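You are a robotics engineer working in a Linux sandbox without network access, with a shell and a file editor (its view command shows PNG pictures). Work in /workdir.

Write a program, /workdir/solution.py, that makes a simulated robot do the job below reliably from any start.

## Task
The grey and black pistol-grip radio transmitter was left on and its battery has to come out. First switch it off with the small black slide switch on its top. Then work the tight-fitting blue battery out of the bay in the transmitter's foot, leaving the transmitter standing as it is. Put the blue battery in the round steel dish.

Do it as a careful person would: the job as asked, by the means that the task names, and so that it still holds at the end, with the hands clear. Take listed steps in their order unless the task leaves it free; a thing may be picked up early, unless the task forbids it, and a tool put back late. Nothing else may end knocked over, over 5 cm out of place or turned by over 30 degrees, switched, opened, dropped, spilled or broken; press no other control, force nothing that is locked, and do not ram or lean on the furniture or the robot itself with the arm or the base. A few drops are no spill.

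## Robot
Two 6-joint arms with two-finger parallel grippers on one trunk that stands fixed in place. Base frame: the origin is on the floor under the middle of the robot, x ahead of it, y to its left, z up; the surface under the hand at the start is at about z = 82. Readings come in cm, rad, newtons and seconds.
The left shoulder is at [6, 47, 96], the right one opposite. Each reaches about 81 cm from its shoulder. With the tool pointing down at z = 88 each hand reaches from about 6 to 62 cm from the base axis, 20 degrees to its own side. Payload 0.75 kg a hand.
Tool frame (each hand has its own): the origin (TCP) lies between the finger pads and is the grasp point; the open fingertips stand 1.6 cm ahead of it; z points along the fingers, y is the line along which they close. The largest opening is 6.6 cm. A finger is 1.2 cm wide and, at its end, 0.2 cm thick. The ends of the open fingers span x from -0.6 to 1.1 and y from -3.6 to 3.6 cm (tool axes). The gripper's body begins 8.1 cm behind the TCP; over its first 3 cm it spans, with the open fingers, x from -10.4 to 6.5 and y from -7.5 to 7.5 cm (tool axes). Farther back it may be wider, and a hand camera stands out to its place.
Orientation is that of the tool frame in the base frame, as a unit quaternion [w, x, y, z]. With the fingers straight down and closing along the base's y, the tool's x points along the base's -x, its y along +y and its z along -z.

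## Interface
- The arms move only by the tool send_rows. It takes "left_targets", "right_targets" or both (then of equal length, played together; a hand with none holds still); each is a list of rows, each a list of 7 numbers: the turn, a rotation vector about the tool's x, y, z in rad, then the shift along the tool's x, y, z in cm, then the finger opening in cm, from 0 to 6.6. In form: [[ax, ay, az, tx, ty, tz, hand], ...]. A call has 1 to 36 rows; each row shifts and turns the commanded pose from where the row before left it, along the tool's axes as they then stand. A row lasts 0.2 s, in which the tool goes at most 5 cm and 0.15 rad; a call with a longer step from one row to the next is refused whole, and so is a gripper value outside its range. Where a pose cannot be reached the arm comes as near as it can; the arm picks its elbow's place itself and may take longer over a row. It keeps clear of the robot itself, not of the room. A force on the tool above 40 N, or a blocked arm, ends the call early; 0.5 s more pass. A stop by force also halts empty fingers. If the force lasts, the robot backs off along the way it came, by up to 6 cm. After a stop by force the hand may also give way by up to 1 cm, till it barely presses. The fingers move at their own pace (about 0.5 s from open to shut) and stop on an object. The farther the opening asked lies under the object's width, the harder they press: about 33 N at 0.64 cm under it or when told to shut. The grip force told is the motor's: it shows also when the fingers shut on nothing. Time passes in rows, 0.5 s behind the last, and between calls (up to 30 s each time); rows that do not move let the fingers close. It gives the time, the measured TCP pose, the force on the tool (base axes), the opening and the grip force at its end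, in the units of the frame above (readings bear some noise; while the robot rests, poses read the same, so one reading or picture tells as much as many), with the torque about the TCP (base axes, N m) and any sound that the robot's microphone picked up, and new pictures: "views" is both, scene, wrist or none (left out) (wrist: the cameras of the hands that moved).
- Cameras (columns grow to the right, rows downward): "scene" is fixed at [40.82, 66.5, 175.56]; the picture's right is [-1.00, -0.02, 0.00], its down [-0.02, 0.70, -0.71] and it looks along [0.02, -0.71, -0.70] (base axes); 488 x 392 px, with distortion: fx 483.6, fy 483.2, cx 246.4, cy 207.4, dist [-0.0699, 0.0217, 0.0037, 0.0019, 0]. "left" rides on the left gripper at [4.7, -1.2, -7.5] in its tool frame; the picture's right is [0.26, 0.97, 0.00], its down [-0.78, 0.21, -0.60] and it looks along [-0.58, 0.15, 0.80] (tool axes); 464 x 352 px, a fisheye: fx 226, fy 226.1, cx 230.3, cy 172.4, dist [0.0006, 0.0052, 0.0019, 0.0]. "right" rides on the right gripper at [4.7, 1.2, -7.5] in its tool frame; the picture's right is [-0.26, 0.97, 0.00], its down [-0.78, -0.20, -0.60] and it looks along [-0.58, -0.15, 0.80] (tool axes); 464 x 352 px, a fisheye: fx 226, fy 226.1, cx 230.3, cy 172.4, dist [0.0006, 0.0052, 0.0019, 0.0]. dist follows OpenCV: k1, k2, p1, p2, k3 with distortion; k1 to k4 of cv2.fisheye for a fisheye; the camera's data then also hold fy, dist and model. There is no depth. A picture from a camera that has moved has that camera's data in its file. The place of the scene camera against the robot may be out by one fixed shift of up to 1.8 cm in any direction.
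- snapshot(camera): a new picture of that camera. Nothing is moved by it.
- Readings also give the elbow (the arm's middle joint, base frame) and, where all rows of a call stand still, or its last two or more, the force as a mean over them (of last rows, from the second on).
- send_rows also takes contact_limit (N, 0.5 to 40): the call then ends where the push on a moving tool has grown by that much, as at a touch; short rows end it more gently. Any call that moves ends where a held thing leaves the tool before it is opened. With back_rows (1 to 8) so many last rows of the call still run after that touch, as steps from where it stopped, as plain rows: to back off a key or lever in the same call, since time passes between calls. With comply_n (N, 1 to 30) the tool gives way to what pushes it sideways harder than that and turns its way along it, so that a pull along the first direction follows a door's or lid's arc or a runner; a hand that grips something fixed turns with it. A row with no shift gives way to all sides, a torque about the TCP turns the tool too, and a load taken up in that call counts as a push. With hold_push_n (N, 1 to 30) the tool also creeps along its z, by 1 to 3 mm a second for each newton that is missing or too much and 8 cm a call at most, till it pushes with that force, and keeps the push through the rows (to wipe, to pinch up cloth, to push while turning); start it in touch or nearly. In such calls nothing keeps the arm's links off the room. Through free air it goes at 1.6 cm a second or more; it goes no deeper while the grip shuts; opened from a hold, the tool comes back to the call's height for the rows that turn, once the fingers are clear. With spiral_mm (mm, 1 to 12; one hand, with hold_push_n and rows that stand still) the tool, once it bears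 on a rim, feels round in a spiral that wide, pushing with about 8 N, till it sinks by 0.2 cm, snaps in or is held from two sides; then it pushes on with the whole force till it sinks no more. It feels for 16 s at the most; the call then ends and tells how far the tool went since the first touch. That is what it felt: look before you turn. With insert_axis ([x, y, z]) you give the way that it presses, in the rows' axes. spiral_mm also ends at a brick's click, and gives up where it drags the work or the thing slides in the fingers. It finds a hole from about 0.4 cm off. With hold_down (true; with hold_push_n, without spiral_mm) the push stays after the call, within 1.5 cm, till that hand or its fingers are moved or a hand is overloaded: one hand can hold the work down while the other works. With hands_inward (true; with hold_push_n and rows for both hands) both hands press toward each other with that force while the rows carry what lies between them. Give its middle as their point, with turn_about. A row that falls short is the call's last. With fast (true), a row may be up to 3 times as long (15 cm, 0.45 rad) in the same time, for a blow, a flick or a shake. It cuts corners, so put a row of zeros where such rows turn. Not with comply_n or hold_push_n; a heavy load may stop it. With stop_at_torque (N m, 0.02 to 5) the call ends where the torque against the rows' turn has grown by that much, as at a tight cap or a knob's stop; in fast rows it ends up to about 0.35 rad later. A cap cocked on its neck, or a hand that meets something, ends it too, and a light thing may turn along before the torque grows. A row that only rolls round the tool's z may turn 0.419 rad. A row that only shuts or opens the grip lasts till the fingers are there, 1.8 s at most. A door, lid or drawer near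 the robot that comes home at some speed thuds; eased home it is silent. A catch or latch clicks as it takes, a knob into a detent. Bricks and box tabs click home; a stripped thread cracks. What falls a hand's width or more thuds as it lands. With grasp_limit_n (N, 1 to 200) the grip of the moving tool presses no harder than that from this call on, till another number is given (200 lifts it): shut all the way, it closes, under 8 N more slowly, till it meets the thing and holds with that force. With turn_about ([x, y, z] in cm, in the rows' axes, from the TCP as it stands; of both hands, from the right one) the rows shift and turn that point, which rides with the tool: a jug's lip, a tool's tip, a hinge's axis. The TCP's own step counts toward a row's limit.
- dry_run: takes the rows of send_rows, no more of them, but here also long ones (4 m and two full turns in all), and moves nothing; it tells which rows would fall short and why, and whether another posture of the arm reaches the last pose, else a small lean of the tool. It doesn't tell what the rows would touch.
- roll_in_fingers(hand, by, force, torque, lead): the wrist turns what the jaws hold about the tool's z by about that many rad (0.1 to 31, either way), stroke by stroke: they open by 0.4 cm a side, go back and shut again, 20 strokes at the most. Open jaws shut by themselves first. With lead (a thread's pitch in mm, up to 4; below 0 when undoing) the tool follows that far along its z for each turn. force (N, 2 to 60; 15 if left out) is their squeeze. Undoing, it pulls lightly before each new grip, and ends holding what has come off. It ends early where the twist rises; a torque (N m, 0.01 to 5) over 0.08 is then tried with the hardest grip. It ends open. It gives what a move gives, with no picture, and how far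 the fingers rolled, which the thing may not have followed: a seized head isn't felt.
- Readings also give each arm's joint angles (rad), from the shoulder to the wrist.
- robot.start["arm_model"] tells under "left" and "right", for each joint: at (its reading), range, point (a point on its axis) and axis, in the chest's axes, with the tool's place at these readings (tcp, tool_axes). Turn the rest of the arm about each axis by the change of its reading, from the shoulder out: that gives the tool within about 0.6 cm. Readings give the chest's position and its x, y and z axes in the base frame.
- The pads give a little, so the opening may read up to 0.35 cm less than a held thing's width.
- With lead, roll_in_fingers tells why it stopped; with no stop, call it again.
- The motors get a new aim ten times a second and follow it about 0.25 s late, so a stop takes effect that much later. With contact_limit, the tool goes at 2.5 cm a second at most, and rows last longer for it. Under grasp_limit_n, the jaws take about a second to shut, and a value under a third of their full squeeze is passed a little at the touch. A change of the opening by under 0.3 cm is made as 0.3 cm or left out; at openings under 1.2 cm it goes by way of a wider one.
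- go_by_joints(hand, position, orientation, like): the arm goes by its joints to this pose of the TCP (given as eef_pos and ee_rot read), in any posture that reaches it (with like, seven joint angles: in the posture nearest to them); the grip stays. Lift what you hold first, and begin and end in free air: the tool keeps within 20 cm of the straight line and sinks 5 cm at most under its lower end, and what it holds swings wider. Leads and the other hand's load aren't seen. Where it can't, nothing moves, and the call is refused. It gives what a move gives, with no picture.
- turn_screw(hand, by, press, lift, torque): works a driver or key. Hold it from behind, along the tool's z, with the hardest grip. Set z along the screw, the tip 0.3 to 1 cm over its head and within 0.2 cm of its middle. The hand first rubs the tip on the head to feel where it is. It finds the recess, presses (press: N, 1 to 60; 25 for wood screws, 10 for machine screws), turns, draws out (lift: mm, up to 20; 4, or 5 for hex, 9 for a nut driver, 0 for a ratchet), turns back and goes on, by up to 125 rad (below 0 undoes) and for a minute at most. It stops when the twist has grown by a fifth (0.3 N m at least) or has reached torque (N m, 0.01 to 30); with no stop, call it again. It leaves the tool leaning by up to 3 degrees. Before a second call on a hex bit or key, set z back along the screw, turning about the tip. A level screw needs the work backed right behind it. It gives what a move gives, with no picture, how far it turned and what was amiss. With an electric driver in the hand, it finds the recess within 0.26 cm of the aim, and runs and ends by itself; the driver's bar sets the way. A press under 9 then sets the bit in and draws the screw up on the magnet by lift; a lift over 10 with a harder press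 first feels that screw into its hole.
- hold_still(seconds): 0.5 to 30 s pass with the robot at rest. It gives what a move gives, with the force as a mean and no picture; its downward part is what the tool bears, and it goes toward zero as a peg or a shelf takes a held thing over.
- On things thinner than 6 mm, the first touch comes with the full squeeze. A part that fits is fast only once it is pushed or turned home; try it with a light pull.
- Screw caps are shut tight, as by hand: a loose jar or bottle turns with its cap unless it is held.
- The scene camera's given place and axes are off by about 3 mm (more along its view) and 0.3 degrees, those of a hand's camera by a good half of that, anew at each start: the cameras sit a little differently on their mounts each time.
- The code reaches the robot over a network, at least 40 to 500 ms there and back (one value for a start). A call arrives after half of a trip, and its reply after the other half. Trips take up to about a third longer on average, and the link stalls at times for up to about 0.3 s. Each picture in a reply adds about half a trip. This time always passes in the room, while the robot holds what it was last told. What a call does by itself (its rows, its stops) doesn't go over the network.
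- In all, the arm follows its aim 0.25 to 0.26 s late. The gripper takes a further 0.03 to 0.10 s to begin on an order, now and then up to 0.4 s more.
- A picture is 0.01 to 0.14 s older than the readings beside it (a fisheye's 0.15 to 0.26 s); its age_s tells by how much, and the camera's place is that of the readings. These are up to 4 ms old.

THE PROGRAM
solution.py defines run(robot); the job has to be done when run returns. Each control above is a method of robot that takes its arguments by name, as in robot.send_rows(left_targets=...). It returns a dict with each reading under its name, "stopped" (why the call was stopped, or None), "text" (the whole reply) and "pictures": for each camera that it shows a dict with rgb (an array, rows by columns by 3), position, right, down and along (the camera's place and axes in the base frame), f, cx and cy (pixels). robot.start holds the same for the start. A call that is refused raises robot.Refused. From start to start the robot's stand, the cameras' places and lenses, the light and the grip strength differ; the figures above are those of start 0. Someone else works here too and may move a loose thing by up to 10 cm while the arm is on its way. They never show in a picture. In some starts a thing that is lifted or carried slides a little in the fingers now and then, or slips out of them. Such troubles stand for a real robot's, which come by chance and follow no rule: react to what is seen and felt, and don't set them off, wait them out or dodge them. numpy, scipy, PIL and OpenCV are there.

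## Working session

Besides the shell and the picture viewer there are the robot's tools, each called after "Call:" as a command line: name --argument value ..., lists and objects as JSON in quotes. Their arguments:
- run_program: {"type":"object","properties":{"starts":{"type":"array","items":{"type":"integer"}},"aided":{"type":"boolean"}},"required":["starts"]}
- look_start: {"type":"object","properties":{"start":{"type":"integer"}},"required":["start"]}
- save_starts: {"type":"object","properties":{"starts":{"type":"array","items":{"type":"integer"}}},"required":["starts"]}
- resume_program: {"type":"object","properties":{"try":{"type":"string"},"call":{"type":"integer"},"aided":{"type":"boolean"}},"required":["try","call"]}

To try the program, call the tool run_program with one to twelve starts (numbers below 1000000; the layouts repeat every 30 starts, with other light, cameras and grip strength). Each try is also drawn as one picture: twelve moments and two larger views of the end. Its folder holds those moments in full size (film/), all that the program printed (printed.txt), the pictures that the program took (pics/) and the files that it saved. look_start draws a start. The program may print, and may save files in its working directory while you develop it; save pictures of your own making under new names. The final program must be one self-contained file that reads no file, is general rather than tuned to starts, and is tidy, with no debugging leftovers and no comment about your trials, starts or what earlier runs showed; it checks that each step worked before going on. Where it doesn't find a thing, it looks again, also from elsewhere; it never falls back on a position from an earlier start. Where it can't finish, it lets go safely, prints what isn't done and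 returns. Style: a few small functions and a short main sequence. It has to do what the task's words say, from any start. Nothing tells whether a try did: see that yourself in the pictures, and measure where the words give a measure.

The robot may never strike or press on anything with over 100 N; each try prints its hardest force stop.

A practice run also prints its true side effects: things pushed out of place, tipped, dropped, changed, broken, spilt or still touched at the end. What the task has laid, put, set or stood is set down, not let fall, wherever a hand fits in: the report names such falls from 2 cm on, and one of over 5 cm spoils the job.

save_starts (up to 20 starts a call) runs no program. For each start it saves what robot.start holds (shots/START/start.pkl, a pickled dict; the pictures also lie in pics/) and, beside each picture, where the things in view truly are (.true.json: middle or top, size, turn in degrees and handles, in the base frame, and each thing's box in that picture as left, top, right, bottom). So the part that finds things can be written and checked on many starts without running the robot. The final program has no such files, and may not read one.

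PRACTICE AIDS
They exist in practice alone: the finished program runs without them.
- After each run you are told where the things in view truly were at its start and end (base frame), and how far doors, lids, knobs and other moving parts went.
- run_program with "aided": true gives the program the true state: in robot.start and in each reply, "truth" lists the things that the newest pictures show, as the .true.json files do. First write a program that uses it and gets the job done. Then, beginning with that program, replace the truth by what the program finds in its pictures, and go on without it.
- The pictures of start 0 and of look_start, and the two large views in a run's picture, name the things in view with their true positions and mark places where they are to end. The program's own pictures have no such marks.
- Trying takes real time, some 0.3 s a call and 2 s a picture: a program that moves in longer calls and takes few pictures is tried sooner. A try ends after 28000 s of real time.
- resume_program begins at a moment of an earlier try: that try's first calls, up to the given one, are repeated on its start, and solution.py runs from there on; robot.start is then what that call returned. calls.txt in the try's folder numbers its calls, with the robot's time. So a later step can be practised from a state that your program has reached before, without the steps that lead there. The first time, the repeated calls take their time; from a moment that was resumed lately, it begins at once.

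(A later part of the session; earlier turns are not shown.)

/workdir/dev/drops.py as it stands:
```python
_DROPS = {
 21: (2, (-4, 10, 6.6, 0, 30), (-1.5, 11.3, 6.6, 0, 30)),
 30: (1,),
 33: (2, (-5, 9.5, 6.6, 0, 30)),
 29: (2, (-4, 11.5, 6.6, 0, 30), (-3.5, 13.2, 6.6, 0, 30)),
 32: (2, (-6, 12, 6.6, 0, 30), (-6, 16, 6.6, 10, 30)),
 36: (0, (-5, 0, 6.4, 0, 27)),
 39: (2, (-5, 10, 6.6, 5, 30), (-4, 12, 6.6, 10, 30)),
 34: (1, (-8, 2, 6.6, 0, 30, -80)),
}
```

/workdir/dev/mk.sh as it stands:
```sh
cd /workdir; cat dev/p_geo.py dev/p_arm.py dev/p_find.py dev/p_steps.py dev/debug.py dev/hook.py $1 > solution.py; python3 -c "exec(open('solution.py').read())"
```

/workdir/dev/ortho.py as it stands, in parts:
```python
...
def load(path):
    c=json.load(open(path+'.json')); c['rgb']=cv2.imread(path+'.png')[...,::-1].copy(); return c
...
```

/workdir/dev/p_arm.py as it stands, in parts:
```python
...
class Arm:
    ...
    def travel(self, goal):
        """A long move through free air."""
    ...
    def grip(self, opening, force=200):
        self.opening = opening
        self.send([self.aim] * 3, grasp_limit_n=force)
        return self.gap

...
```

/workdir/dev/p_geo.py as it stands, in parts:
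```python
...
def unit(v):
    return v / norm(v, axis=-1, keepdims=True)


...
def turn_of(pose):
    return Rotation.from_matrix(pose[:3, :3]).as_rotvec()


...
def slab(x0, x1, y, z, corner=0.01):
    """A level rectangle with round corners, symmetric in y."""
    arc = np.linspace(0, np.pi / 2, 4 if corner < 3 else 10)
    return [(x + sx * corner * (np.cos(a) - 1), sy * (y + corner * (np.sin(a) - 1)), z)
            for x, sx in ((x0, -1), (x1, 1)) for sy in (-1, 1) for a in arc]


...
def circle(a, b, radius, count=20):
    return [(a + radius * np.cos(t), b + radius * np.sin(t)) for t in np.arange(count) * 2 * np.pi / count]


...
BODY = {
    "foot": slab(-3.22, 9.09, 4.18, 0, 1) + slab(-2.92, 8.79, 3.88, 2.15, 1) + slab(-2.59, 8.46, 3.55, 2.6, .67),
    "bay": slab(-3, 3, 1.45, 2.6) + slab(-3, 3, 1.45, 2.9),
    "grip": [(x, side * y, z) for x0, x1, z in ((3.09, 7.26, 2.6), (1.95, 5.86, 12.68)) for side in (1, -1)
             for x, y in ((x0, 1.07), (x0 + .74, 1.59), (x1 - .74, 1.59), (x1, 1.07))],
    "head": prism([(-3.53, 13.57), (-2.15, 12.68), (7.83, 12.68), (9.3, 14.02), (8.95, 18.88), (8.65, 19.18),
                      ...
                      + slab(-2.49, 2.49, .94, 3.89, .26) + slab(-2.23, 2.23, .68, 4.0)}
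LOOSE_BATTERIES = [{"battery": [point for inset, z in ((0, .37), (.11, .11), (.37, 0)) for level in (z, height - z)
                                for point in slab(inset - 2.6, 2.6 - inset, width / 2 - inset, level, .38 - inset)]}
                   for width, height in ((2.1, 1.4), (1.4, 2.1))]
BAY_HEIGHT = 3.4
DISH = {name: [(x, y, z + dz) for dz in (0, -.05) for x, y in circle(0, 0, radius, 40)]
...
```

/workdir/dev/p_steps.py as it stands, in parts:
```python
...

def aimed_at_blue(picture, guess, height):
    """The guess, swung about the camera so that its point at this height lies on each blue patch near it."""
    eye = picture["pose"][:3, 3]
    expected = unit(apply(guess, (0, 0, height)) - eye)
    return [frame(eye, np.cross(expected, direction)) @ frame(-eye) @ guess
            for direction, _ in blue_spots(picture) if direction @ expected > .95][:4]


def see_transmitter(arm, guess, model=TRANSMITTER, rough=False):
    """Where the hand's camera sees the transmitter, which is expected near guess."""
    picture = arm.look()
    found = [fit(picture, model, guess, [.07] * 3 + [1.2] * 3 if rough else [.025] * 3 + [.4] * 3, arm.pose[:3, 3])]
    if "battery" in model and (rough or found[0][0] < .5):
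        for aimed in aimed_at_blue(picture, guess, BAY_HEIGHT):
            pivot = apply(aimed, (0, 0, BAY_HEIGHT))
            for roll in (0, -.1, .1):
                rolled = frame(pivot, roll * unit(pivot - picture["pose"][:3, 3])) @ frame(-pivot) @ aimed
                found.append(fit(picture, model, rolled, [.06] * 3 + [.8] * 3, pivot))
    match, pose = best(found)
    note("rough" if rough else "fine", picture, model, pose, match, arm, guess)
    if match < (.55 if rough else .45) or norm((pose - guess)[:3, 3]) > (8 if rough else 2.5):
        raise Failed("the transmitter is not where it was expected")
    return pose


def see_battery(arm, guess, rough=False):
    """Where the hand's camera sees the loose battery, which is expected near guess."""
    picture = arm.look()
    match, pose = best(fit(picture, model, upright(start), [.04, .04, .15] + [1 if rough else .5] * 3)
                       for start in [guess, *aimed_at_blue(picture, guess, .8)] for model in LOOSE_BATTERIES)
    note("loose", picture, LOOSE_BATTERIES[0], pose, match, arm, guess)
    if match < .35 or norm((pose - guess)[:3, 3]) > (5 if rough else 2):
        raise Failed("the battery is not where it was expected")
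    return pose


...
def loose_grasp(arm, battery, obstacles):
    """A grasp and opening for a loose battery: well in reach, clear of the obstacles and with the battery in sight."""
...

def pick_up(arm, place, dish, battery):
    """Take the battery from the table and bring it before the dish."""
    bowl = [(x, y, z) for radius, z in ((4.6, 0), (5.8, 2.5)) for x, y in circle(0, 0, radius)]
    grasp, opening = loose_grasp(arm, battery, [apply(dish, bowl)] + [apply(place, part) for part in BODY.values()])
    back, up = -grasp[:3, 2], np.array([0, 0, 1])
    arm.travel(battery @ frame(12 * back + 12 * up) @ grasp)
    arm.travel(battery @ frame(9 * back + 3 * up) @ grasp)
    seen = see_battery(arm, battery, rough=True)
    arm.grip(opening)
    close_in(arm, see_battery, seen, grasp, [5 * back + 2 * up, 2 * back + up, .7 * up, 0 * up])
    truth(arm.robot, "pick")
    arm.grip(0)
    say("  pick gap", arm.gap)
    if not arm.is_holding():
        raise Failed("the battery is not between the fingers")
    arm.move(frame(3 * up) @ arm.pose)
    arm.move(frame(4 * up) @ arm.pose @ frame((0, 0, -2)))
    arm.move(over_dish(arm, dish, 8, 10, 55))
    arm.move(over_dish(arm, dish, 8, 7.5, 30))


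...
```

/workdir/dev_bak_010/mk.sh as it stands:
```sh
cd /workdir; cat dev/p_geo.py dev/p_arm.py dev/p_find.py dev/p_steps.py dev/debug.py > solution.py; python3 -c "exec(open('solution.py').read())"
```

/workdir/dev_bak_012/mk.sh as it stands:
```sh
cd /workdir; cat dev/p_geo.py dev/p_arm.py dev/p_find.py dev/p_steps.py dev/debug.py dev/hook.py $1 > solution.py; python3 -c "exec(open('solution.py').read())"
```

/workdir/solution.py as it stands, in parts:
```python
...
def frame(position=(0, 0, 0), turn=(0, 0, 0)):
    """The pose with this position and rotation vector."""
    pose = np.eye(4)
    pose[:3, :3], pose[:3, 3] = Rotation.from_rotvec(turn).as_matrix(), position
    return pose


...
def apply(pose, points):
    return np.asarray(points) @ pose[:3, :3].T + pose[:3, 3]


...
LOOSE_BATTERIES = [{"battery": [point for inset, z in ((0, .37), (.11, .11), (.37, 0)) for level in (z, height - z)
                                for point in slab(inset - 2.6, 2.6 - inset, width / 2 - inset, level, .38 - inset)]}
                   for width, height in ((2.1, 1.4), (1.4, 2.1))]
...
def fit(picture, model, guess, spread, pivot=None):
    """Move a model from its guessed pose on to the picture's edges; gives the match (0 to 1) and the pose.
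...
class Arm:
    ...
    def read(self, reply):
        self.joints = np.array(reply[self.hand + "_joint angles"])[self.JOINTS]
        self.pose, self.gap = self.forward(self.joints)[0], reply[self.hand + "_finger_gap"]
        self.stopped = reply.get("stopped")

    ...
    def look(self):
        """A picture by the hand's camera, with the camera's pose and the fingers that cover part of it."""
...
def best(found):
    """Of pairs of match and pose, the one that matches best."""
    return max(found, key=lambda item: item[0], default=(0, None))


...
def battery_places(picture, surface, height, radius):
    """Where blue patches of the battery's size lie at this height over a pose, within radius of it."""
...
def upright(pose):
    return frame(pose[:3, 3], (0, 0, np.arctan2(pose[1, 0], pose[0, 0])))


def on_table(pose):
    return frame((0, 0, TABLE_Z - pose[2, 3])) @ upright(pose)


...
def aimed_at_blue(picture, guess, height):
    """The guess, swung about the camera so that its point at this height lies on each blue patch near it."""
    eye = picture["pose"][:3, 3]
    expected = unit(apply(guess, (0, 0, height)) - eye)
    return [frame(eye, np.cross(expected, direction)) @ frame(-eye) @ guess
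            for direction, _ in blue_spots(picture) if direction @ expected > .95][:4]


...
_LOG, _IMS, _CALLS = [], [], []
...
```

Call:
run_program --starts '[21,30,33,29,32,36,39,34]' --aided true

```text
start 21: the program ran to its end; ended at 237 s after 183 calls; force stops 0; side effects: none; picture: runs/014_start21/film.png
truly, at the start (base frame, cm): transmitter switch middle [47.7, 0.0, 101.8], slid to 1.2 (shut 0.0, open 1.2); radio transmitter middle [49.9, 0.0, 95.1], turned 0.0 degrees; transmitter battery middle [47.1, 0.0, 85.3], turned 0.0 degrees; steel parts dish middle [47.0, 18.0, 83.2], turned -90.0 degrees; lid middle [62.0, 47.0, 98.3], turned -90.0 degrees; front foam wheel middle [56.6, -37.7, 85.0], turned -57.0 degrees; fuel bottle middle [62.0, 47.0, 90.4], turned -90.0 degrees; front left steering knuckle middle [57.4, -37.2, 85.0], turned to -0.0 degrees (shut -18.0, open 18.0); exhaust coupler middle [60.5, -43.5, 83.3], turned -90.0 degrees
truly, at the end (base frame, cm): transmitter switch middle [46.6, -0.1, 101.8], slid to -0.0 (shut 0.0, open 1.2); radio transmitter middle [50.0, 0.0, 95.1], turned 1.0 degrees; transmitter battery middle [48.1, 18.2, 83.1], turned 93.0 degrees; steel parts dish middle [47.0, 18.0, 83.2], turned -90.0 degrees; lid middle [62.0, 47.0, 98.3], turned -90.0 degrees; front foam wheel middle [56.6, -37.7, 85.0], turned -57.0 degrees; fuel bottle middle [62.0, 47.0, 90.4], turned -90.0 degrees; exhaust coupler middle [60.5, -43.5, 83.3], turned -90.0 degrees; pinion gear middle [60.4, -51.1, 82.4], turned -90.0 degrees; front belt pulley middle [62.1, -41.3, 84.2], turned to 1.4 degrees (shut 0.0, open 360.0); exhaust coupler middle [61.7, -45.0, 83.3], turned -90.0 degrees
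truly, parts that move: transmitter switch slides from 0 (shut) to 12 (open) mm: 12 at the start, -0 to 12 on the way, -0 at the end; front left steering knuckle turns from -18 (shut) to 18 (open) degrees: -0 at the start, -0 to -0 on the way, -0 at the end; transmitter steering wheel turns from -35 (shut) to 35 (open) degrees: -0 at the start, -0 to -0 on the way, -0 at the end; transmitter brake trigger turns from 0 (shut) to 22 (open) degrees: -0 at the start, -0 to -0 on the way, -0 at the end; front left suspension arm turns from 0 (shut) to 4 (open) degrees: -0 at the start, -0 to -0 on the way, -0 at the end; front right suspension arm turns from 0 (shut) to 4 (open) degrees: -0 at the start, -0 to -0 on the way, -0 at the end; front belt pulley turns from 0 (shut) to 360 (open) degrees: 1.4 at the start, 1.4 to 1.4 on the way, 1.4 at the end; tank lid turns from 0 (shut) to 85 (open) degrees: -0 at the start, -0 to -0 on the way, -0 at the end
move_battery: test drop
calls 183 time [237.0]

start 30: the program ran to its end; ended at 234 s after 157 calls; force stops 0; side effects: none; picture: runs/014_start30/film.png
truly, at the start (base frame, cm): transmitter switch middle [52.7, -5.0, 101.8], slid to 1.2 (shut 0.0, open 1.2); radio transmitter middle [54.9, -5.0, 95.1], turned 0.0 degrees; transmitter battery middle [52.1, -5.0, 85.3], turned 0.0 degrees; steel parts dish middle [52.0, 13.0, 83.2], turned -90.0 degrees; lid middle [67.0, 42.0, 98.3], turned -90.0 degrees; front foam wheel middle [61.6, -42.7, 85.0], turned -57.0 degrees; front left steering knuckle middle [62.4, -42.2, 85.0], turned to -0.0 degrees (shut -18.0, open 18.0)
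truly, at the end (base frame, cm): transmitter switch middle [51.5, -5.2, 101.8], slid to 0.0 (shut 0.0, open 1.2); radio transmitter middle [54.9, -5.1, 95.1], turned 1.0 degrees; transmitter battery middle [51.5, 13.1, 83.1], turned -4.0 degrees; steel parts dish middle [52.0, 13.0, 83.2], turned -90.0 degrees; lid middle [67.0, 42.0, 98.3], turned -90.0 degrees; front foam wheel middle [61.6, -42.7, 85.0], turned -57.0 degrees; front left steering knuckle middle [62.4, -42.2, 85.0], turned to -0.0 degrees (shut -18.0, open 18.0)
truly, parts that move: transmitter switch slides from 0 (shut) to 12 (open) mm: 12 at the start, -0 to 12 on the way, 0 at the end; front left steering knuckle turns from -18 (shut) to 18 (open) degrees: -0 at the start, -0 to -0 on the way, -0 at the end; transmitter steering wheel turns from -35 (shut) to 35 (open) degrees: -0 at the start, -0 to -0 on the way, -0 at the end; transmitter brake trigger turns from 0 (shut) to 22 (open) degrees: -0 at the start, -0 to -0 on the way, -0 at the end; front left suspension arm turns from 0 (shut) to 4 (open) degrees: -0 at the start, -0 to -0 on the way, -0 at the end; front belt pulley turns from 0 (shut) to 360 (open) degrees: 1.4 at the start, 1.4 to 1.4 on the way, 1.4 at the end; front right suspension arm turns from 0 (shut) to 4 (open) degrees: -0 at the start, -0 to -0 on the way, -0 at the end; tank lid turns from 0 (shut) to 85 (open) degrees: -0 at the start, -0 to -0 on the way, -0 at the end
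move_battery: test drop
calls 157 time [233.8]

start 33: the program ran to its end; ended at 210 s after 175 calls; force stops 0; side effects: none; picture: runs/014_start33/film.png
truly, at the start (base frame, cm): transmitter switch middle [52.7, -5.0, 101.8], slid to 1.2 (shut 0.0, open 1.2); radio transmitter middle [54.9, -5.0, 95.1], turned 0.0 degrees; transmitter battery middle [52.1, -5.0, 85.3], turned 0.0 degrees; steel parts dish middle [52.0, 13.0, 83.2], turned -90.0 degrees; lid middle [67.0, 42.0, 98.3], turned -90.0 degrees; front foam wheel middle [61.6, -42.7, 85.0], turned -57.0 degrees
truly, at the end (base frame, cm): transmitter switch middle [51.7, -5.2, 101.8], slid to 0.0 (shut 0.0, open 1.2); radio transmitter middle [55.2, -5.2, 95.1], turned 1.0 degrees; transmitter battery middle [52.3, 13.6, 83.1], turned 1.0 degrees; steel parts dish middle [52.0, 13.0, 83.2], turned -90.0 degrees; lid middle [67.0, 42.0, 98.3], turned -90.0 degrees; front foam wheel middle [61.6, -42.7, 85.0], turned -57.0 degrees
truly, parts that move: transmitter switch slides from 0 (shut) to 12 (open) mm: 12 at the start, -0 to 12 on the way, 0 at the end; transmitter steering wheel turns from -35 (shut) to 35 (open) degrees: -0 at the start, -0 to -0 on the way, -0 at the end; front left suspension arm turns from 0 (shut) to 4 (open) degrees: -0 at the start, -0 to -0 on the way, -0 at the end; transmitter brake trigger turns from 0 (shut) to 22 (open) degrees: -0 at the start, -0 to -0 on the way, -0 at the end; front belt pulley turns from 0 (shut) to 360 (open) degrees: 1.4 at the start, 1.4 to 1.4 on the way, 1.4 at the end; front right suspension arm turns from 0 (shut) to 4 (open) degrees: -0 at the start, -0 to -0 on the way, -0 at the end; tank lid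 turns from 0 (shut) to 85 (open) degrees: -0 at the start, -0 to -0 on the way, -0 at the end; charger start key slides from 0 (shut) to 2 (open) mm: -0 at the start, -0 to -0 on the way, -0 at the end
move_battery: test drop
calls 175 time [209.8]

start 29: the program ran to its end; ended at 297 s after 254 calls; force stops 0; side effects: transmitter battery was let fall 3 cm into its place; picture: runs/014_start29/film.png
truly, at the start (base frame, cm): transmitter switch middle [47.7, -5.0, 101.8], slid to 1.2 (shut 0.0, open 1.2); radio transmitter middle [49.9, -5.0, 95.1], turned 0.0 degrees; transmitter battery middle [47.1, -5.0, 85.3], turned 0.0 degrees; steel parts dish middle [47.0, 13.0, 83.2], turned -90.0 degrees; lid middle [62.0, 42.0, 98.3], turned -90.0 degrees; front foam wheel middle [56.6, -42.7, 85.0], turned -57.0 degrees; front left steering knuckle middle [57.4, -42.2, 85.0], turned to -0.0 degrees (shut -18.0, open 18.0); fuel bottle middle [62.0, 42.0, 90.4], turned -90.0 degrees; front left suspension arm middle [60.2, -41.1, 84.1], turned to -0.0 degrees (shut 0.0, open 4.0); exhaust coupler middle [60.5, -48.5, 83.3], turned -90.0 degrees
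truly, at the end (base frame, cm): transmitter switch middle [47.1, -5.4, 101.8], slid to 0.0 (shut 0.0, open 1.2); radio transmitter middle [50.5, -5.3, 95.1], turned 2.0 degrees; transmitter battery middle [43.3, 7.1, 84.1], turned 25.0 degrees; steel parts dish middle [47.4, 13.3, 83.2], turned -90.0 degrees; lid middle [62.0, 42.0, 98.3], turned -90.0 degrees; front foam wheel middle [56.6, -42.7, 85.0], turned -57.0 degrees; front left steering knuckle middle [57.4, -42.2, 85.0], turned to -0.0 degrees (shut -18.0, open 18.0); fuel bottle middle [62.0, 42.0, 90.4], turned -90.0 degrees; front left suspension arm middle [60.2, -41.1, 84.1], turned to -0.0 degrees (shut 0.0, open 4.0); exhaust coupler middle [60.5, -48.5, 83.3], turned -90.0 degrees; front belt pulley middle [62.1, -46.3, 84.2], turned to 1.4 degrees (shut 0.0, open 360.0); exhaust coupler middle [61.7, -50.0, 83.3], turned -90.0 degrees
truly, parts that move: transmitter switch slides from 0 (shut) to 12 (open) mm: 12 at the start, -0 to 12 on the way, 0 at the end; front left steering knuckle turns from -18 (shut) to 18 (open) degrees: -0 at the start, -0 to -0 on the way, -0 at the end; front left suspension arm turns from 0 (shut) to 4 (open) degrees: -0 at the start, -0 to -0 on the way, -0 at the end; transmitter steering wheel turns from -35 (shut) to 35 (open) degrees: -0 at the start, -0 to -0 on the way, -0 at the end; transmitter brake trigger turns from 0 (shut) to 22 (open) degrees: -0 at the start, -0 to -0 on the way, -0 at the end; front belt pulley turns from 0 (shut) to 360 (open) degrees: 1.4 at the start, 1.4 to 1.4 on the way, 1.4 at the end; front right suspension arm turns from 0 (shut) to 4 (open) degrees: -0 at the start, -0 to -0 on the way, -0 at the end; charger start key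 slides from 0 (shut) to 2 (open) mm: -0 at the start, -0 to -0 on the way, -0 at the end
move_battery: test drop
move_battery: the battery is not between the fingers
move_battery: the hand has met something
move_battery: the hand has met something
move_battery: the hand has met something
move_battery: the hand has met something
move_battery: the hand has met something
Not done: the battery is not in the dish (move_battery failed again and again).
calls 254 time [297.0]

start 32: the program ran to its end; ended at 386 s after 312 calls; force stops 0; side effects: none; picture: runs/014_start32/film.png
truly, at the start (base frame, cm): transmitter switch middle [47.7, -5.0, 101.8], slid to 1.2 (shut 0.0, open 1.2); radio transmitter middle [49.9, -5.0, 95.1], turned 0.0 degrees; transmitter battery middle [47.1, -5.0, 85.3], turned 0.0 degrees; steel parts dish middle [47.0, 13.0, 83.2], turned -90.0 degrees; lid middle [62.0, 42.0, 98.3], turned -90.0 degrees; front foam wheel middle [56.6, -42.7, 85.0], turned -57.0 degrees; fuel bottle middle [62.0, 42.0, 90.4], turned -90.0 degrees; front left suspension arm middle [60.2, -41.1, 84.1], turned to -0.0 degrees (shut 0.0, open 4.0); exhaust coupler middle [60.5, -48.5, 83.3], turned -90.0 degrees; front belt pulley middle [62.1, -46.3, 84.2], turned to 1.4 degrees (shut 0.0, open 360.0)
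truly, at the end (base frame, cm): transmitter switch middle [46.7, -5.1, 101.8], slid to 0.0 (shut 0.0, open 1.2); radio transmitter middle [50.1, -5.0, 95.1], turned 1.0 degrees; transmitter battery middle [40.4, 10.8, 84.3], turned 16.0 degrees; steel parts dish middle [47.0, 13.0, 83.2], turned -90.0 degrees; lid middle [62.0, 42.0, 98.3], turned -90.0 degrees; front foam wheel middle [56.6, -42.7, 85.0], turned -57.0 degrees; fuel bottle middle [62.0, 42.0, 90.4], turned -90.0 degrees; front left suspension arm middle [60.2, -41.1, 84.1], turned to -0.0 degrees (shut 0.0, open 4.0); exhaust coupler middle [60.5, -48.5, 83.3], turned -90.0 degrees; front belt pulley middle [62.1, -46.3, 84.2], turned to 1.4 degrees (shut 0.0, open 360.0); exhaust coupler middle [61.7, -50.0, 83.3], turned -90.0 degrees
truly, parts that move: transmitter switch slides from 0 (shut) to 12 (open) mm: 12 at the start, -0 to 12 on the way, 0 at the end; front left suspension arm turns from 0 (shut) to 4 (open) degrees: -0 at the start, -0 to -0 on the way, -0 at the end; front belt pulley turns from 0 (shut) to 360 (open) degrees: 1.4 at the start, 1.4 to 1.4 on the way, 1.4 at the end; transmitter steering wheel turns from -35 (shut) to 35 (open) degrees: -0 at the start, -0 to -0 on the way, -0 at the end; transmitter brake trigger turns from 0 (shut) to 22 (open) degrees: -0 at the start, -0 to -0 on the way, -0 at the end; front right suspension arm turns from 0 (shut) to 4 (open) degrees: -0 at the start, -0 to -0 on the way, -0 at the end; front right steering knuckle turns from -18 (shut) to 18 (open) degrees: -0 at the start, -0 to -0 on the way, -0 at the end; tank lid turns from 0 (shut) to 85 (open) degrees: -0 at the start, -0 to -0 on the way, -0 at the end
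move_battery: test drop
move_battery: the battery is not where it was expected
move_battery: the battery is not where it was expected
move_battery: the battery is not where it was expected
move_battery: the battery is not where it was expected
move_battery: the battery is not where it was expected
move_battery: the battery is not where it was expected
Not done: the battery is not in the dish (move_battery failed again and again).
calls 312 time [385.5]

start 36: the program ran to its end; ended at 300 s after 179 calls; force stops 0; side effects: none; picture: runs/014_start36/film.png
truly, at the start (base frame, cm): transmitter switch middle [52.7, -5.0, 101.8], slid to 1.2 (shut 0.0, open 1.2); radio transmitter middle [54.9, -5.0, 95.1], turned 0.0 degrees; transmitter battery middle [52.1, -5.0, 85.3], turned 0.0 degrees; steel parts dish middle [52.0, 13.0, 83.2], turned -90.0 degrees; lid middle [67.0, 42.0, 98.3], turned -90.0 degrees; front foam wheel middle [61.6, -42.7, 85.0], turned -57.0 degrees
truly, at the end (base frame, cm): transmitter switch middle [51.7, -4.8, 101.8], slid to -0.0 (shut 0.0, open 1.2); radio transmitter middle [55.1, -4.8, 95.1], turned 0.0 degrees; transmitter battery middle [51.4, 13.0, 83.1], turned -4.0 degrees; steel parts dish middle [52.0, 13.0, 83.2], turned -90.0 degrees; lid middle [67.0, 42.0, 98.3], turned -90.0 degrees; front foam wheel middle [61.6, -42.7, 85.0], turned -57.0 degrees
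truly, parts that move: transmitter switch slides from 0 (shut) to 12 (open) mm: 12 at the start, -0 to 12 on the way, -0 at the end; transmitter steering wheel turns from -35 (shut) to 35 (open) degrees: -0 at the start, -0 to -0 on the way, -0 at the end; front left suspension arm turns from 0 (shut) to 4 (open) degrees: -0 at the start, -0 to -0 on the way, -0 at the end; front right suspension arm turns from 0 (shut) to 4 (open) degrees: -0 at the start, -0 to -0 on the way, -0 at the end; front belt pulley turns from 0 (shut) to 360 (open) degrees: 1.4 at the start, 1.4 to 1.4 on the way, 1.4 at the end; front right steering knuckle turns from -18 (shut) to 18 (open) degrees: -0 at the start, -0 to -0 on the way, -0 at the end; front right tie rod turns from -20 (shut) to 20 (open) degrees: 0 at the start, 0 to 0 on the way, 0 at the end; tank lid turns from 0 (shut) to 85 (open) degrees: -0 at the start, -0 to -0 on the way, -0 at the end
move_battery: test drop
  STOP 116 send_rows stopped in row 4 (left hand): the force on the tool changed by as much as was asked; the commanded pose now lies on the row's line, as far along as the tool got
calls 179 time [299.8]

start 39: the program ran to its end; ended at 247 s after 184 calls; force stops 0; side effects: none; picture: runs/014_start39/film.png
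truly, at the start (base frame, cm): transmitter switch middle [52.7, -5.0, 101.8], slid to 1.2 (shut 0.0, open 1.2); radio transmitter middle [54.9, -5.0, 95.1], turned 0.0 degrees; transmitter battery middle [52.1, -5.0, 85.3], turned 0.0 degrees; steel parts dish middle [52.0, 13.0, 83.2], turned -90.0 degrees; lid middle [67.0, 42.0, 98.3], turned -90.0 degrees; front foam wheel middle [61.6, -42.7, 85.0], turned -57.0 degrees; front left steering knuckle middle [62.4, -42.2, 85.0], turned to -0.0 degrees (shut -18.0, open 18.0)
truly, at the end (base frame, cm): transmitter switch middle [51.5, -4.7, 101.8], slid to 0.0 (shut 0.0, open 1.2); radio transmitter middle [54.9, -4.7, 95.1], turned 0.0 degrees; transmitter battery middle [51.5, 13.3, 83.1], turned 3.0 degrees; steel parts dish middle [52.0, 13.1, 83.2], turned -88.0 degrees; lid middle [67.0, 42.0, 98.3], turned -90.0 degrees; front foam wheel middle [61.6, -42.7, 85.0], turned -57.0 degrees; front left steering knuckle middle [62.4, -42.2, 85.0], turned to -0.0 degrees (shut -18.0, open 18.0)
truly, parts that move: transmitter switch slides from 0 (shut) to 12 (open) mm: 12 at the start, -0 to 12 on the way, 0 at the end; front left steering knuckle turns from -18 (shut) to 18 (open) degrees: -0 at the start, -0 to -0 on the way, -0 at the end; transmitter steering wheel turns from -35 (shut) to 35 (open) degrees: -0 at the start, -0 to -0 on the way, -0 at the end; transmitter brake trigger turns from 0 (shut) to 22 (open) degrees: -0 at the start, -0 to -0 on the way, -0 at the end; front left suspension arm turns from 0 (shut) to 4 (open) degrees: -0 at the start, -0 to -0 on the way, -0 at the end; front right suspension arm turns from 0 (shut) to 4 (open) degrees: -0 at the start, -0 to -0 on the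 way, -0 at the end; front belt pulley turns from 0 (shut) to 360 (open) degrees: 1.4 at the start, 1.4 to 1.4 on the way, 1.4 at the end; tank lid turns from 0 (shut) to 85 (open) degrees: -0 at the start, -0 to -0 on the way, -0 at the end
move_battery: test drop
calls 184 time [247.3]

start 34: the program ran to its end; ended at 264 s after 152 calls; force stops 0; side effects: none; picture: runs/014_start34/film.png
truly, at the start (base frame, cm): transmitter switch middle [47.7, 0.0, 101.8], slid to 1.2 (shut 0.0, open 1.2); radio transmitter middle [49.9, 0.0, 95.1], turned 0.0 degrees; transmitter battery middle [47.1, 0.0, 85.3], turned 0.0 degrees; steel parts dish middle [47.0, 18.0, 83.2], turned -90.0 degrees; lid middle [62.0, 47.0, 98.3], turned -90.0 degrees; front foam wheel middle [56.6, -37.7, 85.0], turned -57.0 degrees; fuel bottle middle [62.0, 47.0, 90.4], turned -90.0 degrees; front left steering knuckle middle [57.4, -37.2, 85.0], turned to -0.0 degrees (shut -18.0, open 18.0); exhaust coupler middle [60.5, -43.5, 83.3], turned -90.0 degrees
truly, at the end (base frame, cm): transmitter switch middle [46.6, -0.1, 101.8], slid to 0.0 (shut 0.0, open 1.2); radio transmitter middle [50.0, -0.1, 95.1], turned 1.0 degrees; transmitter battery middle [46.4, 17.9, 83.1], turned 1.0 degrees; steel parts dish middle [47.0, 18.0, 83.2], turned -90.0 degrees; lid middle [62.0, 47.0, 98.3], turned -90.0 degrees; front foam wheel middle [56.6, -37.7, 85.0], turned -57.0 degrees; fuel bottle middle [62.0, 47.0, 90.4], turned -90.0 degrees; front left steering knuckle middle [57.4, -37.2, 85.0], turned to -0.0 degrees (shut -18.0, open 18.0); exhaust coupler middle [60.5, -43.5, 83.3], turned -90.0 degrees; front left suspension arm middle [60.2, -36.1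, 84.1], turned to -0.0 degrees (shut 0.0, open 4.0); front belt pulley middle [62.1, -41.3, 84.2], turned to 1.4 degrees (shut 0.0, open 360.0); exhaust coupler middle [61.7, -45.0, 83.3], turned -90.0 degrees
truly, parts that move: transmitter switch slides from 0 (shut) to 12 (open) mm: 12 at the start, -0 to 12 on the way, 0 at the end; front left steering knuckle turns from -18 (shut) to 18 (open) degrees: -0 at the start, -0 to -0 on the way, -0 at the end; transmitter steering wheel turns from -35 (shut) to 35 (open) degrees: -0 at the start, -0 to -0 on the way, 0 at the end; front left suspension arm turns from 0 (shut) to 4 (open) degrees: -0 at the start, -0 to -0 on the way, -0 at the end; transmitter brake trigger turns from 0 (shut) to 22 (open) degrees: -0 at the start, -0 to -0 on the way, -0 at the end; front belt pulley turns from 0 (shut) to 360 (open) degrees: 1.4 at the start, 1.4 to 1.4 on the way, 1.4 at the end; front right suspension arm turns from 0 (shut) to 4 (open) degrees: -0 at the start, -0 to -0 on the way, -0 at the end; tank lid turns from 0 (shut) to 85 (open) degrees: -0 at the start, -0 to -0 on the way, -0 at the end
move_battery: test drop
calls 152 time [264.0]
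```

```bash
cd /workdir && for s in 29 32; do sed -n '/T trouble/,$p' runs/014_start$s/detail.txt | cut -c1-180 | head -12; done; cat > dev/t30.py <<'E'
import sys,pickle,re,time
exec(open('/workdir/solution.py').read())
flat=np.array(LOOSE_BATTERIES[0]['battery'])-[0,0,.7]
def lean(p):
    pts=apply(frame(turn=(0,-np.radians(p),0)),flat); return {'battery':pts-[0,0,pts[:,2].min()]}
M=LOOSE_BATTERIES+[lean(p) for p in (38,-38,56,-56)]; N=['F','E','38','-38','56','-56']
for d in sys.argv[1:]:
    LOG,C=pickle.load(open('/workdir/runs/'+d+'/log.pkl','rb'))
    txt=open('/workdir/runs/'+d+'/detail.txt').read()
    print(d,re.findall(r'attery(\[.*)',txt)[0])
    n=0
    for i,(tag,pic,model,pose,match) in enumerate(LOG):
        if (tag=='battery' or (tag=='trouble' and 0)) and pose is not None and n<1:
            n+=1;t=time.time();out=[]
            for k,m in enumerate(M):
                h=np.mean(m['battery'],0)[2]
                b=best(fit(pic,m,frame(pl,(0,0,hd)),[.02,.02,.3,.6,.6,.3]) for pl in battery_places(pic,frame((45,6,82)),h,20) for hd in np.arange(6)*np.pi/6)
                out.append((b[0],k,b[1]))
            print('  scene',i,' | '.join('%s %.2f %s %.0f'%(N[k],m,p[:3,3].round(1),np.degrees(np.arctan2(p[1,0],p[0,0]))) for m,k,p in sorted(out,key=lambda x:-x[0])[:3]),'%.1fs'%(time.time()-t))
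            guess=on_table(max(out,key=lambda x:x[0])[2]);rough=True;line='  '
        elif tag=='loose' and n==1:
            r=[(*fit(pic,m,upright(s),[.04,.04,.15]+[1 if rough else .5]*3),k) for k,m in enumerate(M) for s in [guess,*aimed_at_blue(pic,guess,np.mean(m['battery'],0)[2])]]
            m,p,k=best(r); other=max(x[0] for x in r if x[2]!=k)
            line+='%d:%.2f(%s %.2f old %.2f)/%.1f h%.0f  '%(i,m,N[k],other,match,norm((p-guess)[:3,3]),np.degrees(np.arctan2(p[1,0],p[0,0])));guess=p;rough=False
        elif tag in('trouble','pick') and n==1: n=2;print(line)
E
python3 dev/t30.py 014_start{29,32,21,30,33,39,34} 012_start23
```

```text
23:f0.80/1.0   T trouble  switch[0.0] mitter[[50.0, -4.9, 95.1], 0.0, 0] attery[[43.2, 7.2, 84.3], 27.0, 38]
25:f0.86 26:r0.70/0.9 27:f0.86 28:b0.39   grasp [-21. 140.  -0.] 4.4 0.1 [ 57.  33.  95. -53.  28.  78.]
29:l0.56/3.0 30:l0.52/0.7   at [-0.42 -0.48 -0.46] [8. 1. 8.]
31:l0.50/1.1 32:l0.46/0.2   at [-0.22 -0.12 -0.01] [2. 1. 1.]
33:l0.46/1.4 34:l0.48/0.7 35:l0.48/0.2   at [ 0.06 -0.04 -0.09] [-1.  1.  1.]
36:l0.48/0.2   at [-0.08 -0.09 -0.03] [ 1.  1. -0.]
  T pick  switch[0.0] mitter[[50.1, -4.9, 95.1], 0.0, 0] attery[[43.3, 7.1, 84.1], 25.0, 33]
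  pick gap 0.0
  T trouble  switch[0.0] mitter[[50.1, -4.9, 95.1], 0.0, 0] attery[[43.3, 7.1, 84.1], 25.0, 33]
39:f0.88 40:r0.70/1.0 41:f0.88 42:b0.44   grasp [ 22. 140.  -0.] 6.2 1.2 [ 62.  47.  69. -44.  67. 103.]
43:l0.55/3.3   T trouble  switch[-0.0] mitter[[50.4, -5.0, 95.3], 0.0, 1] attery[[43.3, 7.1, 84.1], 25.0, 33]
45:f0.88 46:r0.69/1.1 47:f0.88 48:b0.43   grasp [ 22. 140.  -0.] 6.2 1.2 [ 62.  47.  69. -44.  67. 103.]
25:f0.77/0.4   T trouble  switch[0.0] mitter[[50.0, -5.0, 95.1], 1.0, 0] attery[[40.4, 10.8, 84.3], 16.0, 42]
27:f0.79 28:r0.67/1.8 29:f0.79 30:b0.61   grasp [ 17. 140.   0.] 6.2 0.5 [ 61.  37.  87. -48.  57. 105.]
31:l0.58/1.2 32:l0.51/0.8   at [-0.18  0.88 -0.41] [8. 1. 9.]
33:l0.40/1.3 34:l0.40/0.4   at [ 0.05  0.3  -0.1 ] [ 3. -0.  2.]
35:l0.33/0.3   T trouble  switch[0.0] mitter[[50.1, -5.0, 95.1], 1.0, 0] attery[[40.4, 10.8, 84.3], 16.0, 42]
37:f0.80 38:r0.67/1.7 39:f0.79 40:b0.60   grasp [ 17. 140.  -0.] 6.2 0.5 [ 61.  37.  87. -48.  57. 105.]
41:l0.59/1.8 42:l0.49/0.7   at [-0.21  0.92 -0.27] [7. 0. 8.]
43:l0.42/1.2 44:l0.41/0.4   at [-0.05  0.41 -0.04] [ 4. -2.  2.]
45:l0.34/0.3   T trouble  switch[0.0] mitter[[50.1, -5.0, 95.1], 1.0, 0] attery[[40.4, 10.8, 84.3], 16.0, 42]
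47:f0.80 48:r0.67/1.9 49:f0.79 50:b0.60   grasp [ 17. 140.  -0.] 6.2 0.5 [ 61.  37.  87. -48.  57. 105.]
51:l0.59/1.8 52:l0.49/0.9   at [-0.39  0.88 -0.05] [7. 1. 8.]
53:l0.39/1.1 54:l0.41/0.5   at [ 0.02  0.39 -0.14] [ 4. -1.  2.]
014_start29 [[43.2, 7.2, 84.3], 27.0, 38]
  scene 28 38 0.58 [42.4  6.  82. ] 52 | 56 0.42 [42.7  6.4 82. ] 63 | F 0.38 [42.7  4.6 82. ] -6 2.1s
  29:0.76(38 0.69 old 0.56)/1.8 h26  30:0.74(38 0.66 old 0.52)/0.3 h24  31:0.70(38 0.54 old 0.50)/0.2 h23  32:0.70(38 0.57 old 0.46)/0.1 h24  33:0.63(38 0.46 old 0.46)/0.4 h23  34:0.67(38 0.54 old 0.48)/0.2 h21  35:0.70(38 0.59 old 0.48)/0.2 h21  36:0.67(38 0.55 old 0.48)/0.1 h21  
014_start32 [[40.4, 10.8, 84.3], 16.0, 42]
  scene 30 56 0.62 [41.1 10.1 82. ] 30 | 38 0.60 [41.3  9.9 82. ] 21 | F 0.60 [41.8  9.1 82.1] -8 2.2s
  31:0.75(38 0.71 old 0.58)/2.1 h19  32:0.74(38 0.63 old 0.51)/0.2 h18  33:0.70(38 0.53 old 0.40)/0.3 h17  34:0.70(38 0.55 old 0.40)/0.1 h16  35:0.67(38 0.50 old 0.33)/0.1 h14  
014_start21 [[46.9, 11.0, 82.7], 0.0, 0]
  scene 30 F 0.71 [48.1 12.  82. ] 1 | -38 0.71 [47.3 10.8 82. ] 124 | E 0.70 [47.9 11.7 82. ] 0 1.6s
  31:0.53(E 0.46 old 0.54)/1.5 h-2  32:0.46(F 0.45 old 0.46)/0.4 h-2  33:0.44(F 0.42 old 0.44)/0.2 h-3  34:0.39(F 0.39 old 0.39)/0.1 h-3  35:0.36(E 0.36 old 0.36)/0.7 h-4  
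014_start30 [[44.3, -5.3, 82.7], 3.0, 0]
  scene 28 E 0.63 [44.4 -7.3 82. ] 1 | F 0.62 [44.3 -7.6 82. ] 2 | 38 0.51 [44.4 -6.5 82. ] 145 2.2s
  29:0.78(F 0.49 old 0.78)/3.3 h3  30:0.81(F 0.53 old 0.81)/0.3 h3  31:0.77(F 0.46 old 0.76)/0.2 h3  32:0.69(F 0.43 old 0.69)/0.1 h3  33:0.68(F 0.43 old 0.68)/0.1 h3  
014_start33 [[47.6, 4.5, 82.7], 3.0, 0]
  scene 31 F 0.45 [48.3  3.7 82.1] -0 | E 0.45 [48.3  4.  82.1] -0 | 38 0.40 [48.3  4.8 82.1] 32 1.7s
  32:0.74(F 0.47 old 0.74)/2.1 h2  33:0.74(F 0.49 old 0.74)/0.4 h1  34:0.72(F 0.50 old 0.72)/0.3 h1  35:0.71(F 0.49 old 0.71)/0.3 h0  36:0.68(F 0.43 old 0.68)/0.1 h0  
014_start39 [[49.4, 3.1, 82.7], -51.0, 180]
  scene 29 F 0.77 [50.1  2.7 82. ] 131 | -56 0.68 [49.7  3.8 82. ] 152 | -38 0.66 [49.8  3.6 82. ] 144 1.5s
  30:0.70(F 0.51 old 0.70)/2.5 h124  31:0.62(F 0.44 old 0.62)/0.9 h124  32:0.59(F 0.37 old 0.58)/0.2 h124  33:0.55(F 0.40 old 0.55)/0.5 h125  34:0.41(E 0.41 old 0.41)/0.7 h124  35:0.55(F 0.38 old 0.55)/1.0 h125  36:0.44(F 0.40 old 0.51)/0.6 h127  37:0.52(F 0.32 old 0.51)/0.5 h126  38:0.56(F 0.35 old 0.56)/0.4 h125  
014_start34 [[39.4, 0.6, 82.7], 27.0, 0]
  scene 26 38 0.60 [38.8  0.4 82. ] 149 | F 0.58 [38.7 -1.1 82. ] 28 | E 0.54 [38.8 -0.7 82. ] 28 1.5s
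  27:0.30(-38 0.27 old 0.74)/1.8 h176  28:0.77(F 0.53 old 0.77)/1.6 h-158  29:0.72(F 0.44 old 0.72)/0.2 h-158  30:0.62(F 0.34 old 0.62)/0.2 h-158  31:0.60(F 0.36 old 0.60)/0.1 h-158  
012_start23 [[43.0, 0.3, 84.6], 0.0, 58]
  scene 27 38 0.55 [45.8 -2.2 82. ] 138 | 56 0.50 [45.7 -1.8 82. ] 123 | -38 0.37 [45.8 -2.2 82. ] -3 1.5s
  
```

```bash
cd /workdir && python3 - <<'E'
def sub(path, old, new, n=1):
    s=open(path).read(); assert s.count(old)==n,(path,old,s.count(old)); open(path,'w').write(s.replace(old,new))
sub('dev/p_geo.py','''LOOSE_BATTERIES = [{"battery": [point for inset, z in ((0, .37), (.11, .11), (.37, 0)) for level in (z, height - z)
                                for point in slab(inset - 2.6, 2.6 - inset, width / 2 - inset, level, .38 - inset)]}
                   for width, height in ((2.1, 1.4), (1.4, 2.1))]
''','''CELL = [point for inset, z in ((0, .33), (.11, .59), (.37, .7)) for side in (1, -1)
        for point in slab(inset - 2.6, 2.6 - inset, 1.05 - inset, side * z, .38 - inset)]
LYING = [{"battery": apply(frame((0, 0, z), (roll, 0, 0)), CELL)} for z, roll in ((.7, 0), (1.05, np.pi / 2))]
LEANING = [{"battery": apply(frame((.5 * side, 0, 2), (0, -.66 * side, 0)), CELL)} for side in (1, -1)]
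''')
sub('dev/p_find.py','LOOSE_BATTERIES','LYING')
sub('dev/p_steps.py','''    """Where the hand's camera sees the loose battery, which is expected near guess."""
    picture = arm.look()
    match, pose = best(fit(picture, model, upright(start), [.04, .04, .15] + [1 if rough else .5] * 3)
                       for start in [guess, *aimed_at_blue(picture, guess, .8)] for model in LOOSE_BATTERIES)
''','''    """Where the hand's camera sees the loose battery, which is expected near guess."""
    picture = arm.look()
    turns, spread = ((0, -.5, .5), 1) if rough else ((0,), .5)
    match, pose = best(fit(picture, model, upright(start) @ frame(turn=(0, 0, turn)), [.04, .04, .15] + [spread] * 3)
                       for model in LYING + LEANING for turn in turns
                       for start in [guess, *aimed_at_blue(picture, guess, np.mean(model["battery"], 0))])
''')
sub('dev/p_steps.py','''def aimed_at_blue(picture, guess, height):
    """The guess, swung about the camera so that its point at this height lies on each blue patch near it."""
    eye = picture["pose"][:3, 3]
    expected = unit(apply(guess, (0, 0, height)) - eye)
''','''def aimed_at_blue(picture, guess, middle):
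    """The guess, swung about the camera so that the battery's middle lies on each blue patch near it."""
    eye = picture["pose"][:3, 3]
    expected = unit(apply(guess, middle) - eye)
''')
sub('dev/p_steps.py','aimed_at_blue(picture, guess, BAY_HEIGHT)','aimed_at_blue(picture, guess, (0, 0, BAY_HEIGHT))')
sub('dev/p_steps.py','LOOSE_BATTERIES[0]','LYING[0]',3)
E
sh dev/mk.sh dev/drops.py; cat > dev/t31.py <<'E'
import sys,pickle,re,time
exec(open('/workdir/solution.py').read())
class A: pass
for d in sys.argv[1:]:
    LOG,C=pickle.load(open('/workdir/runs/'+d+'/log.pkl','rb'))
    txt=open('/workdir/runs/'+d+'/detail.txt').read()
    print(d,re.findall(r'attery(\[.*)',txt)[0]); n=0
    for i,(tag,pic,model,pose,match) in enumerate(LOG):
        if tag=='battery' and pose is not None and n<2:
            guess=on_table(pose);rough=True;line='  s%.0f '%np.degrees(np.arctan2(pose[1,0],pose[0,0]));n+=1;on=1
        elif (tag=='loose' or tag in('rough','fine') and len(model)==1) and n and on:
            a=A();a.look=lambda:pic;a.pose=pic['pose'];t=time.time()
            try:p=see_battery(a,guess,rough)
            except Failed: line+='FAIL %.2f '%_LOG[-1][4];continue
            line+='%d:%.2f(old %.2f)/%.1f h%.0f %.0fs  '%(i,_LOG[-1][4],match,norm((p-guess)[:3,3]),np.degrees(np.arctan2(p[1,0],p[0,0])),time.time()-t);guess=p;rough=False
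        elif tag in('trouble','pick') and n and on: on=0;print(line)
E
python3 dev/t31.py 014_start{29,32,21,39,34} 013_start31
```

```text
014_start29 [[43.2, 7.2, 84.3], 27.0, 38]
  s159 29:0.77(old 0.56)/2.0 h-159 2s  30:0.74(old 0.52)/0.3 h-156 1s  31:0.71(old 0.50)/0.2 h-157 1s  32:0.70(old 0.46)/0.1 h-156 1s  33:0.63(old 0.46)/0.4 h-157 1s  34:0.67(old 0.48)/0.2 h-159 1s  35:0.70(old 0.48)/0.2 h-159 1s  36:0.67(old 0.48)/0.1 h-159 1s  
  s-3 43:0.72(old 0.55)/2.0 h22 1s  
014_start32 [[40.4, 10.8, 84.3], 16.0, 42]
  s-8 31:0.74(old 0.58)/3.3 h18 1s  32:0.74(old 0.51)/0.2 h19 0s  33:0.70(old 0.40)/0.2 h18 1s  34:0.70(old 0.40)/0.1 h16 1s  35:0.67(old 0.33)/0.1 h14 1s  
  s-8 41:0.75(old 0.59)/3.3 h18 1s  42:0.72(old 0.49)/0.1 h19 0s  43:0.70(old 0.42)/0.4 h18 1s  44:0.70(old 0.41)/0.2 h16 1s  45:0.68(old 0.34)/0.2 h15 1s  
014_start21 [[46.9, 11.0, 82.7], 0.0, 0]
  s1 31:0.54(old 0.54)/1.4 h-2 1s  32:0.45(old 0.46)/0.4 h-2 0s  33:0.44(old 0.44)/0.2 h-3 0s  34:0.39(old 0.39)/0.1 h-3 0s  35:0.36(old 0.36)/0.1 h-4 1s  
014_start39 [[49.4, 3.1, 82.7], -51.0, 180]
  s131 30:0.70(old 0.70)/2.5 h124 1s  31:0.62(old 0.62)/0.9 h124 0s  32:0.60(old 0.58)/0.2 h124 0s  33:0.55(old 0.55)/0.5 h125 0s  34:0.41(old 0.41)/0.3 h126 1s  35:0.54(old 0.55)/0.4 h126 1s  36:0.38(old 0.51)/0.7 h125 1s  37:0.52(old 0.51)/0.5 h126 1s  38:0.56(old 0.56)/0.4 h125 1s  
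014_start34 [[39.4, 0.6, 82.7], 27.0, 0]
  s28 27:0.74(old 0.74)/0.8 h22 1s  28:0.77(old 0.77)/0.4 h22 1s  29:0.72(old 0.72)/0.2 h22 1s  30:0.62(old 0.62)/0.2 h22 1s  31:0.60(old 0.60)/0.1 h22 1s  
013_start31 [[43.3, 9.5, 83.0], -41.0, 90]
  s144 29:0.60(old 0.59)/2.7 h141 2s  30:0.65(old 0.65)/0.3 h141 1s  31:0.65(old 0.64)/0.0 h141 1s  32:0.62(old 0.59)/0.1 h141 1s  33:0.60(old 0.60)/0.1 h141 1s  
```

```bash
cd /workdir && python3 - <<'E'
def sub(path, old, new, n=1):
    s=open(path).read(); assert s.count(old)==n,(path,old,s.count(old)); open(path,'w').write(s.replace(old,new))
sub('dev/p_steps.py','''def pick_up(arm, place, dish, battery):
    """Take the battery from the table and bring it before the dish."""
    bowl = [(x, y, z) for radius, z in ((4.6, 0), (5.8, 2.5)) for x, y in circle(0, 0, radius)]
    grasp, opening = loose_grasp(arm, battery, [apply(dish, bowl)] + [apply(place, part) for part in BODY.values()])
    back, up = -grasp[:3, 2], np.array([0, 0, 1])
    arm.travel(battery @ frame(12 * back + 12 * up) @ grasp)
    arm.travel(battery @ frame(9 * back + 3 * up) @ grasp)
    seen = see_battery(arm, battery, rough=True)
    arm.grip(opening)
''','''def go_before_battery(arm, battery, obstacles):
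    """Open the fingers before a loose battery; gives its pose as the hand sees it, and the grasp."""
    for _ in range(3):
        grasp, opening = loose_grasp(arm, battery, obstacles)
        for back, up in ((12, 12), (9, 3)):
            arm.travel(battery @ frame((0, 0, up)) @ grasp @ frame((0, 0, -back)))
        seen = see_battery(arm, battery, rough=True)
        turn = turn_of(inv(battery) @ seen)[2]
        if abs(turn) < .22:
            break
        battery = battery @ frame(turn=(0, 0, turn))
    arm.grip(opening)
    return seen, grasp


def pick_up(arm, place, dish, battery):
    """Take the battery from the table and bring it before the dish."""
    bowl = [(x, y, z) for radius, z in ((4.6, 0), (5.8, 2.5)) for x, y in circle(0, 0, radius)]
    seen, grasp = go_before_battery(arm, battery, [apply(dish, bowl)] + [apply(place, part) for part in BODY.values()])
    back, up = -grasp[:3, 2], np.array([0, 0, 1])
''')
E
cat > dev/drops.py <<'E'
_DROPS = {
 29: (2, (-4, 11.5, 6.6, 0, 30), (-3.5, 13.2, 6.6, 0, 30)),
 32: (2, (-6, 12, 6.6, 0, 30), (-6, 16, 6.6, 10, 30)),
 37: (2, (-6, 12, 6.6, 0, 30), (-5.8, 15, 6.6, 0, 30)),
 38: (2, (-6, 11, 6.6, 0, 30), (-5.3, 14, 6.6, -3, 30)),
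 15: (2, (-6, 12, 6.6, 0, 30), (-5.2, 16.5, 6.6, 0, 30)),
}
E
sh dev/mk.sh dev/drops.py
```

```text
(no output)
```

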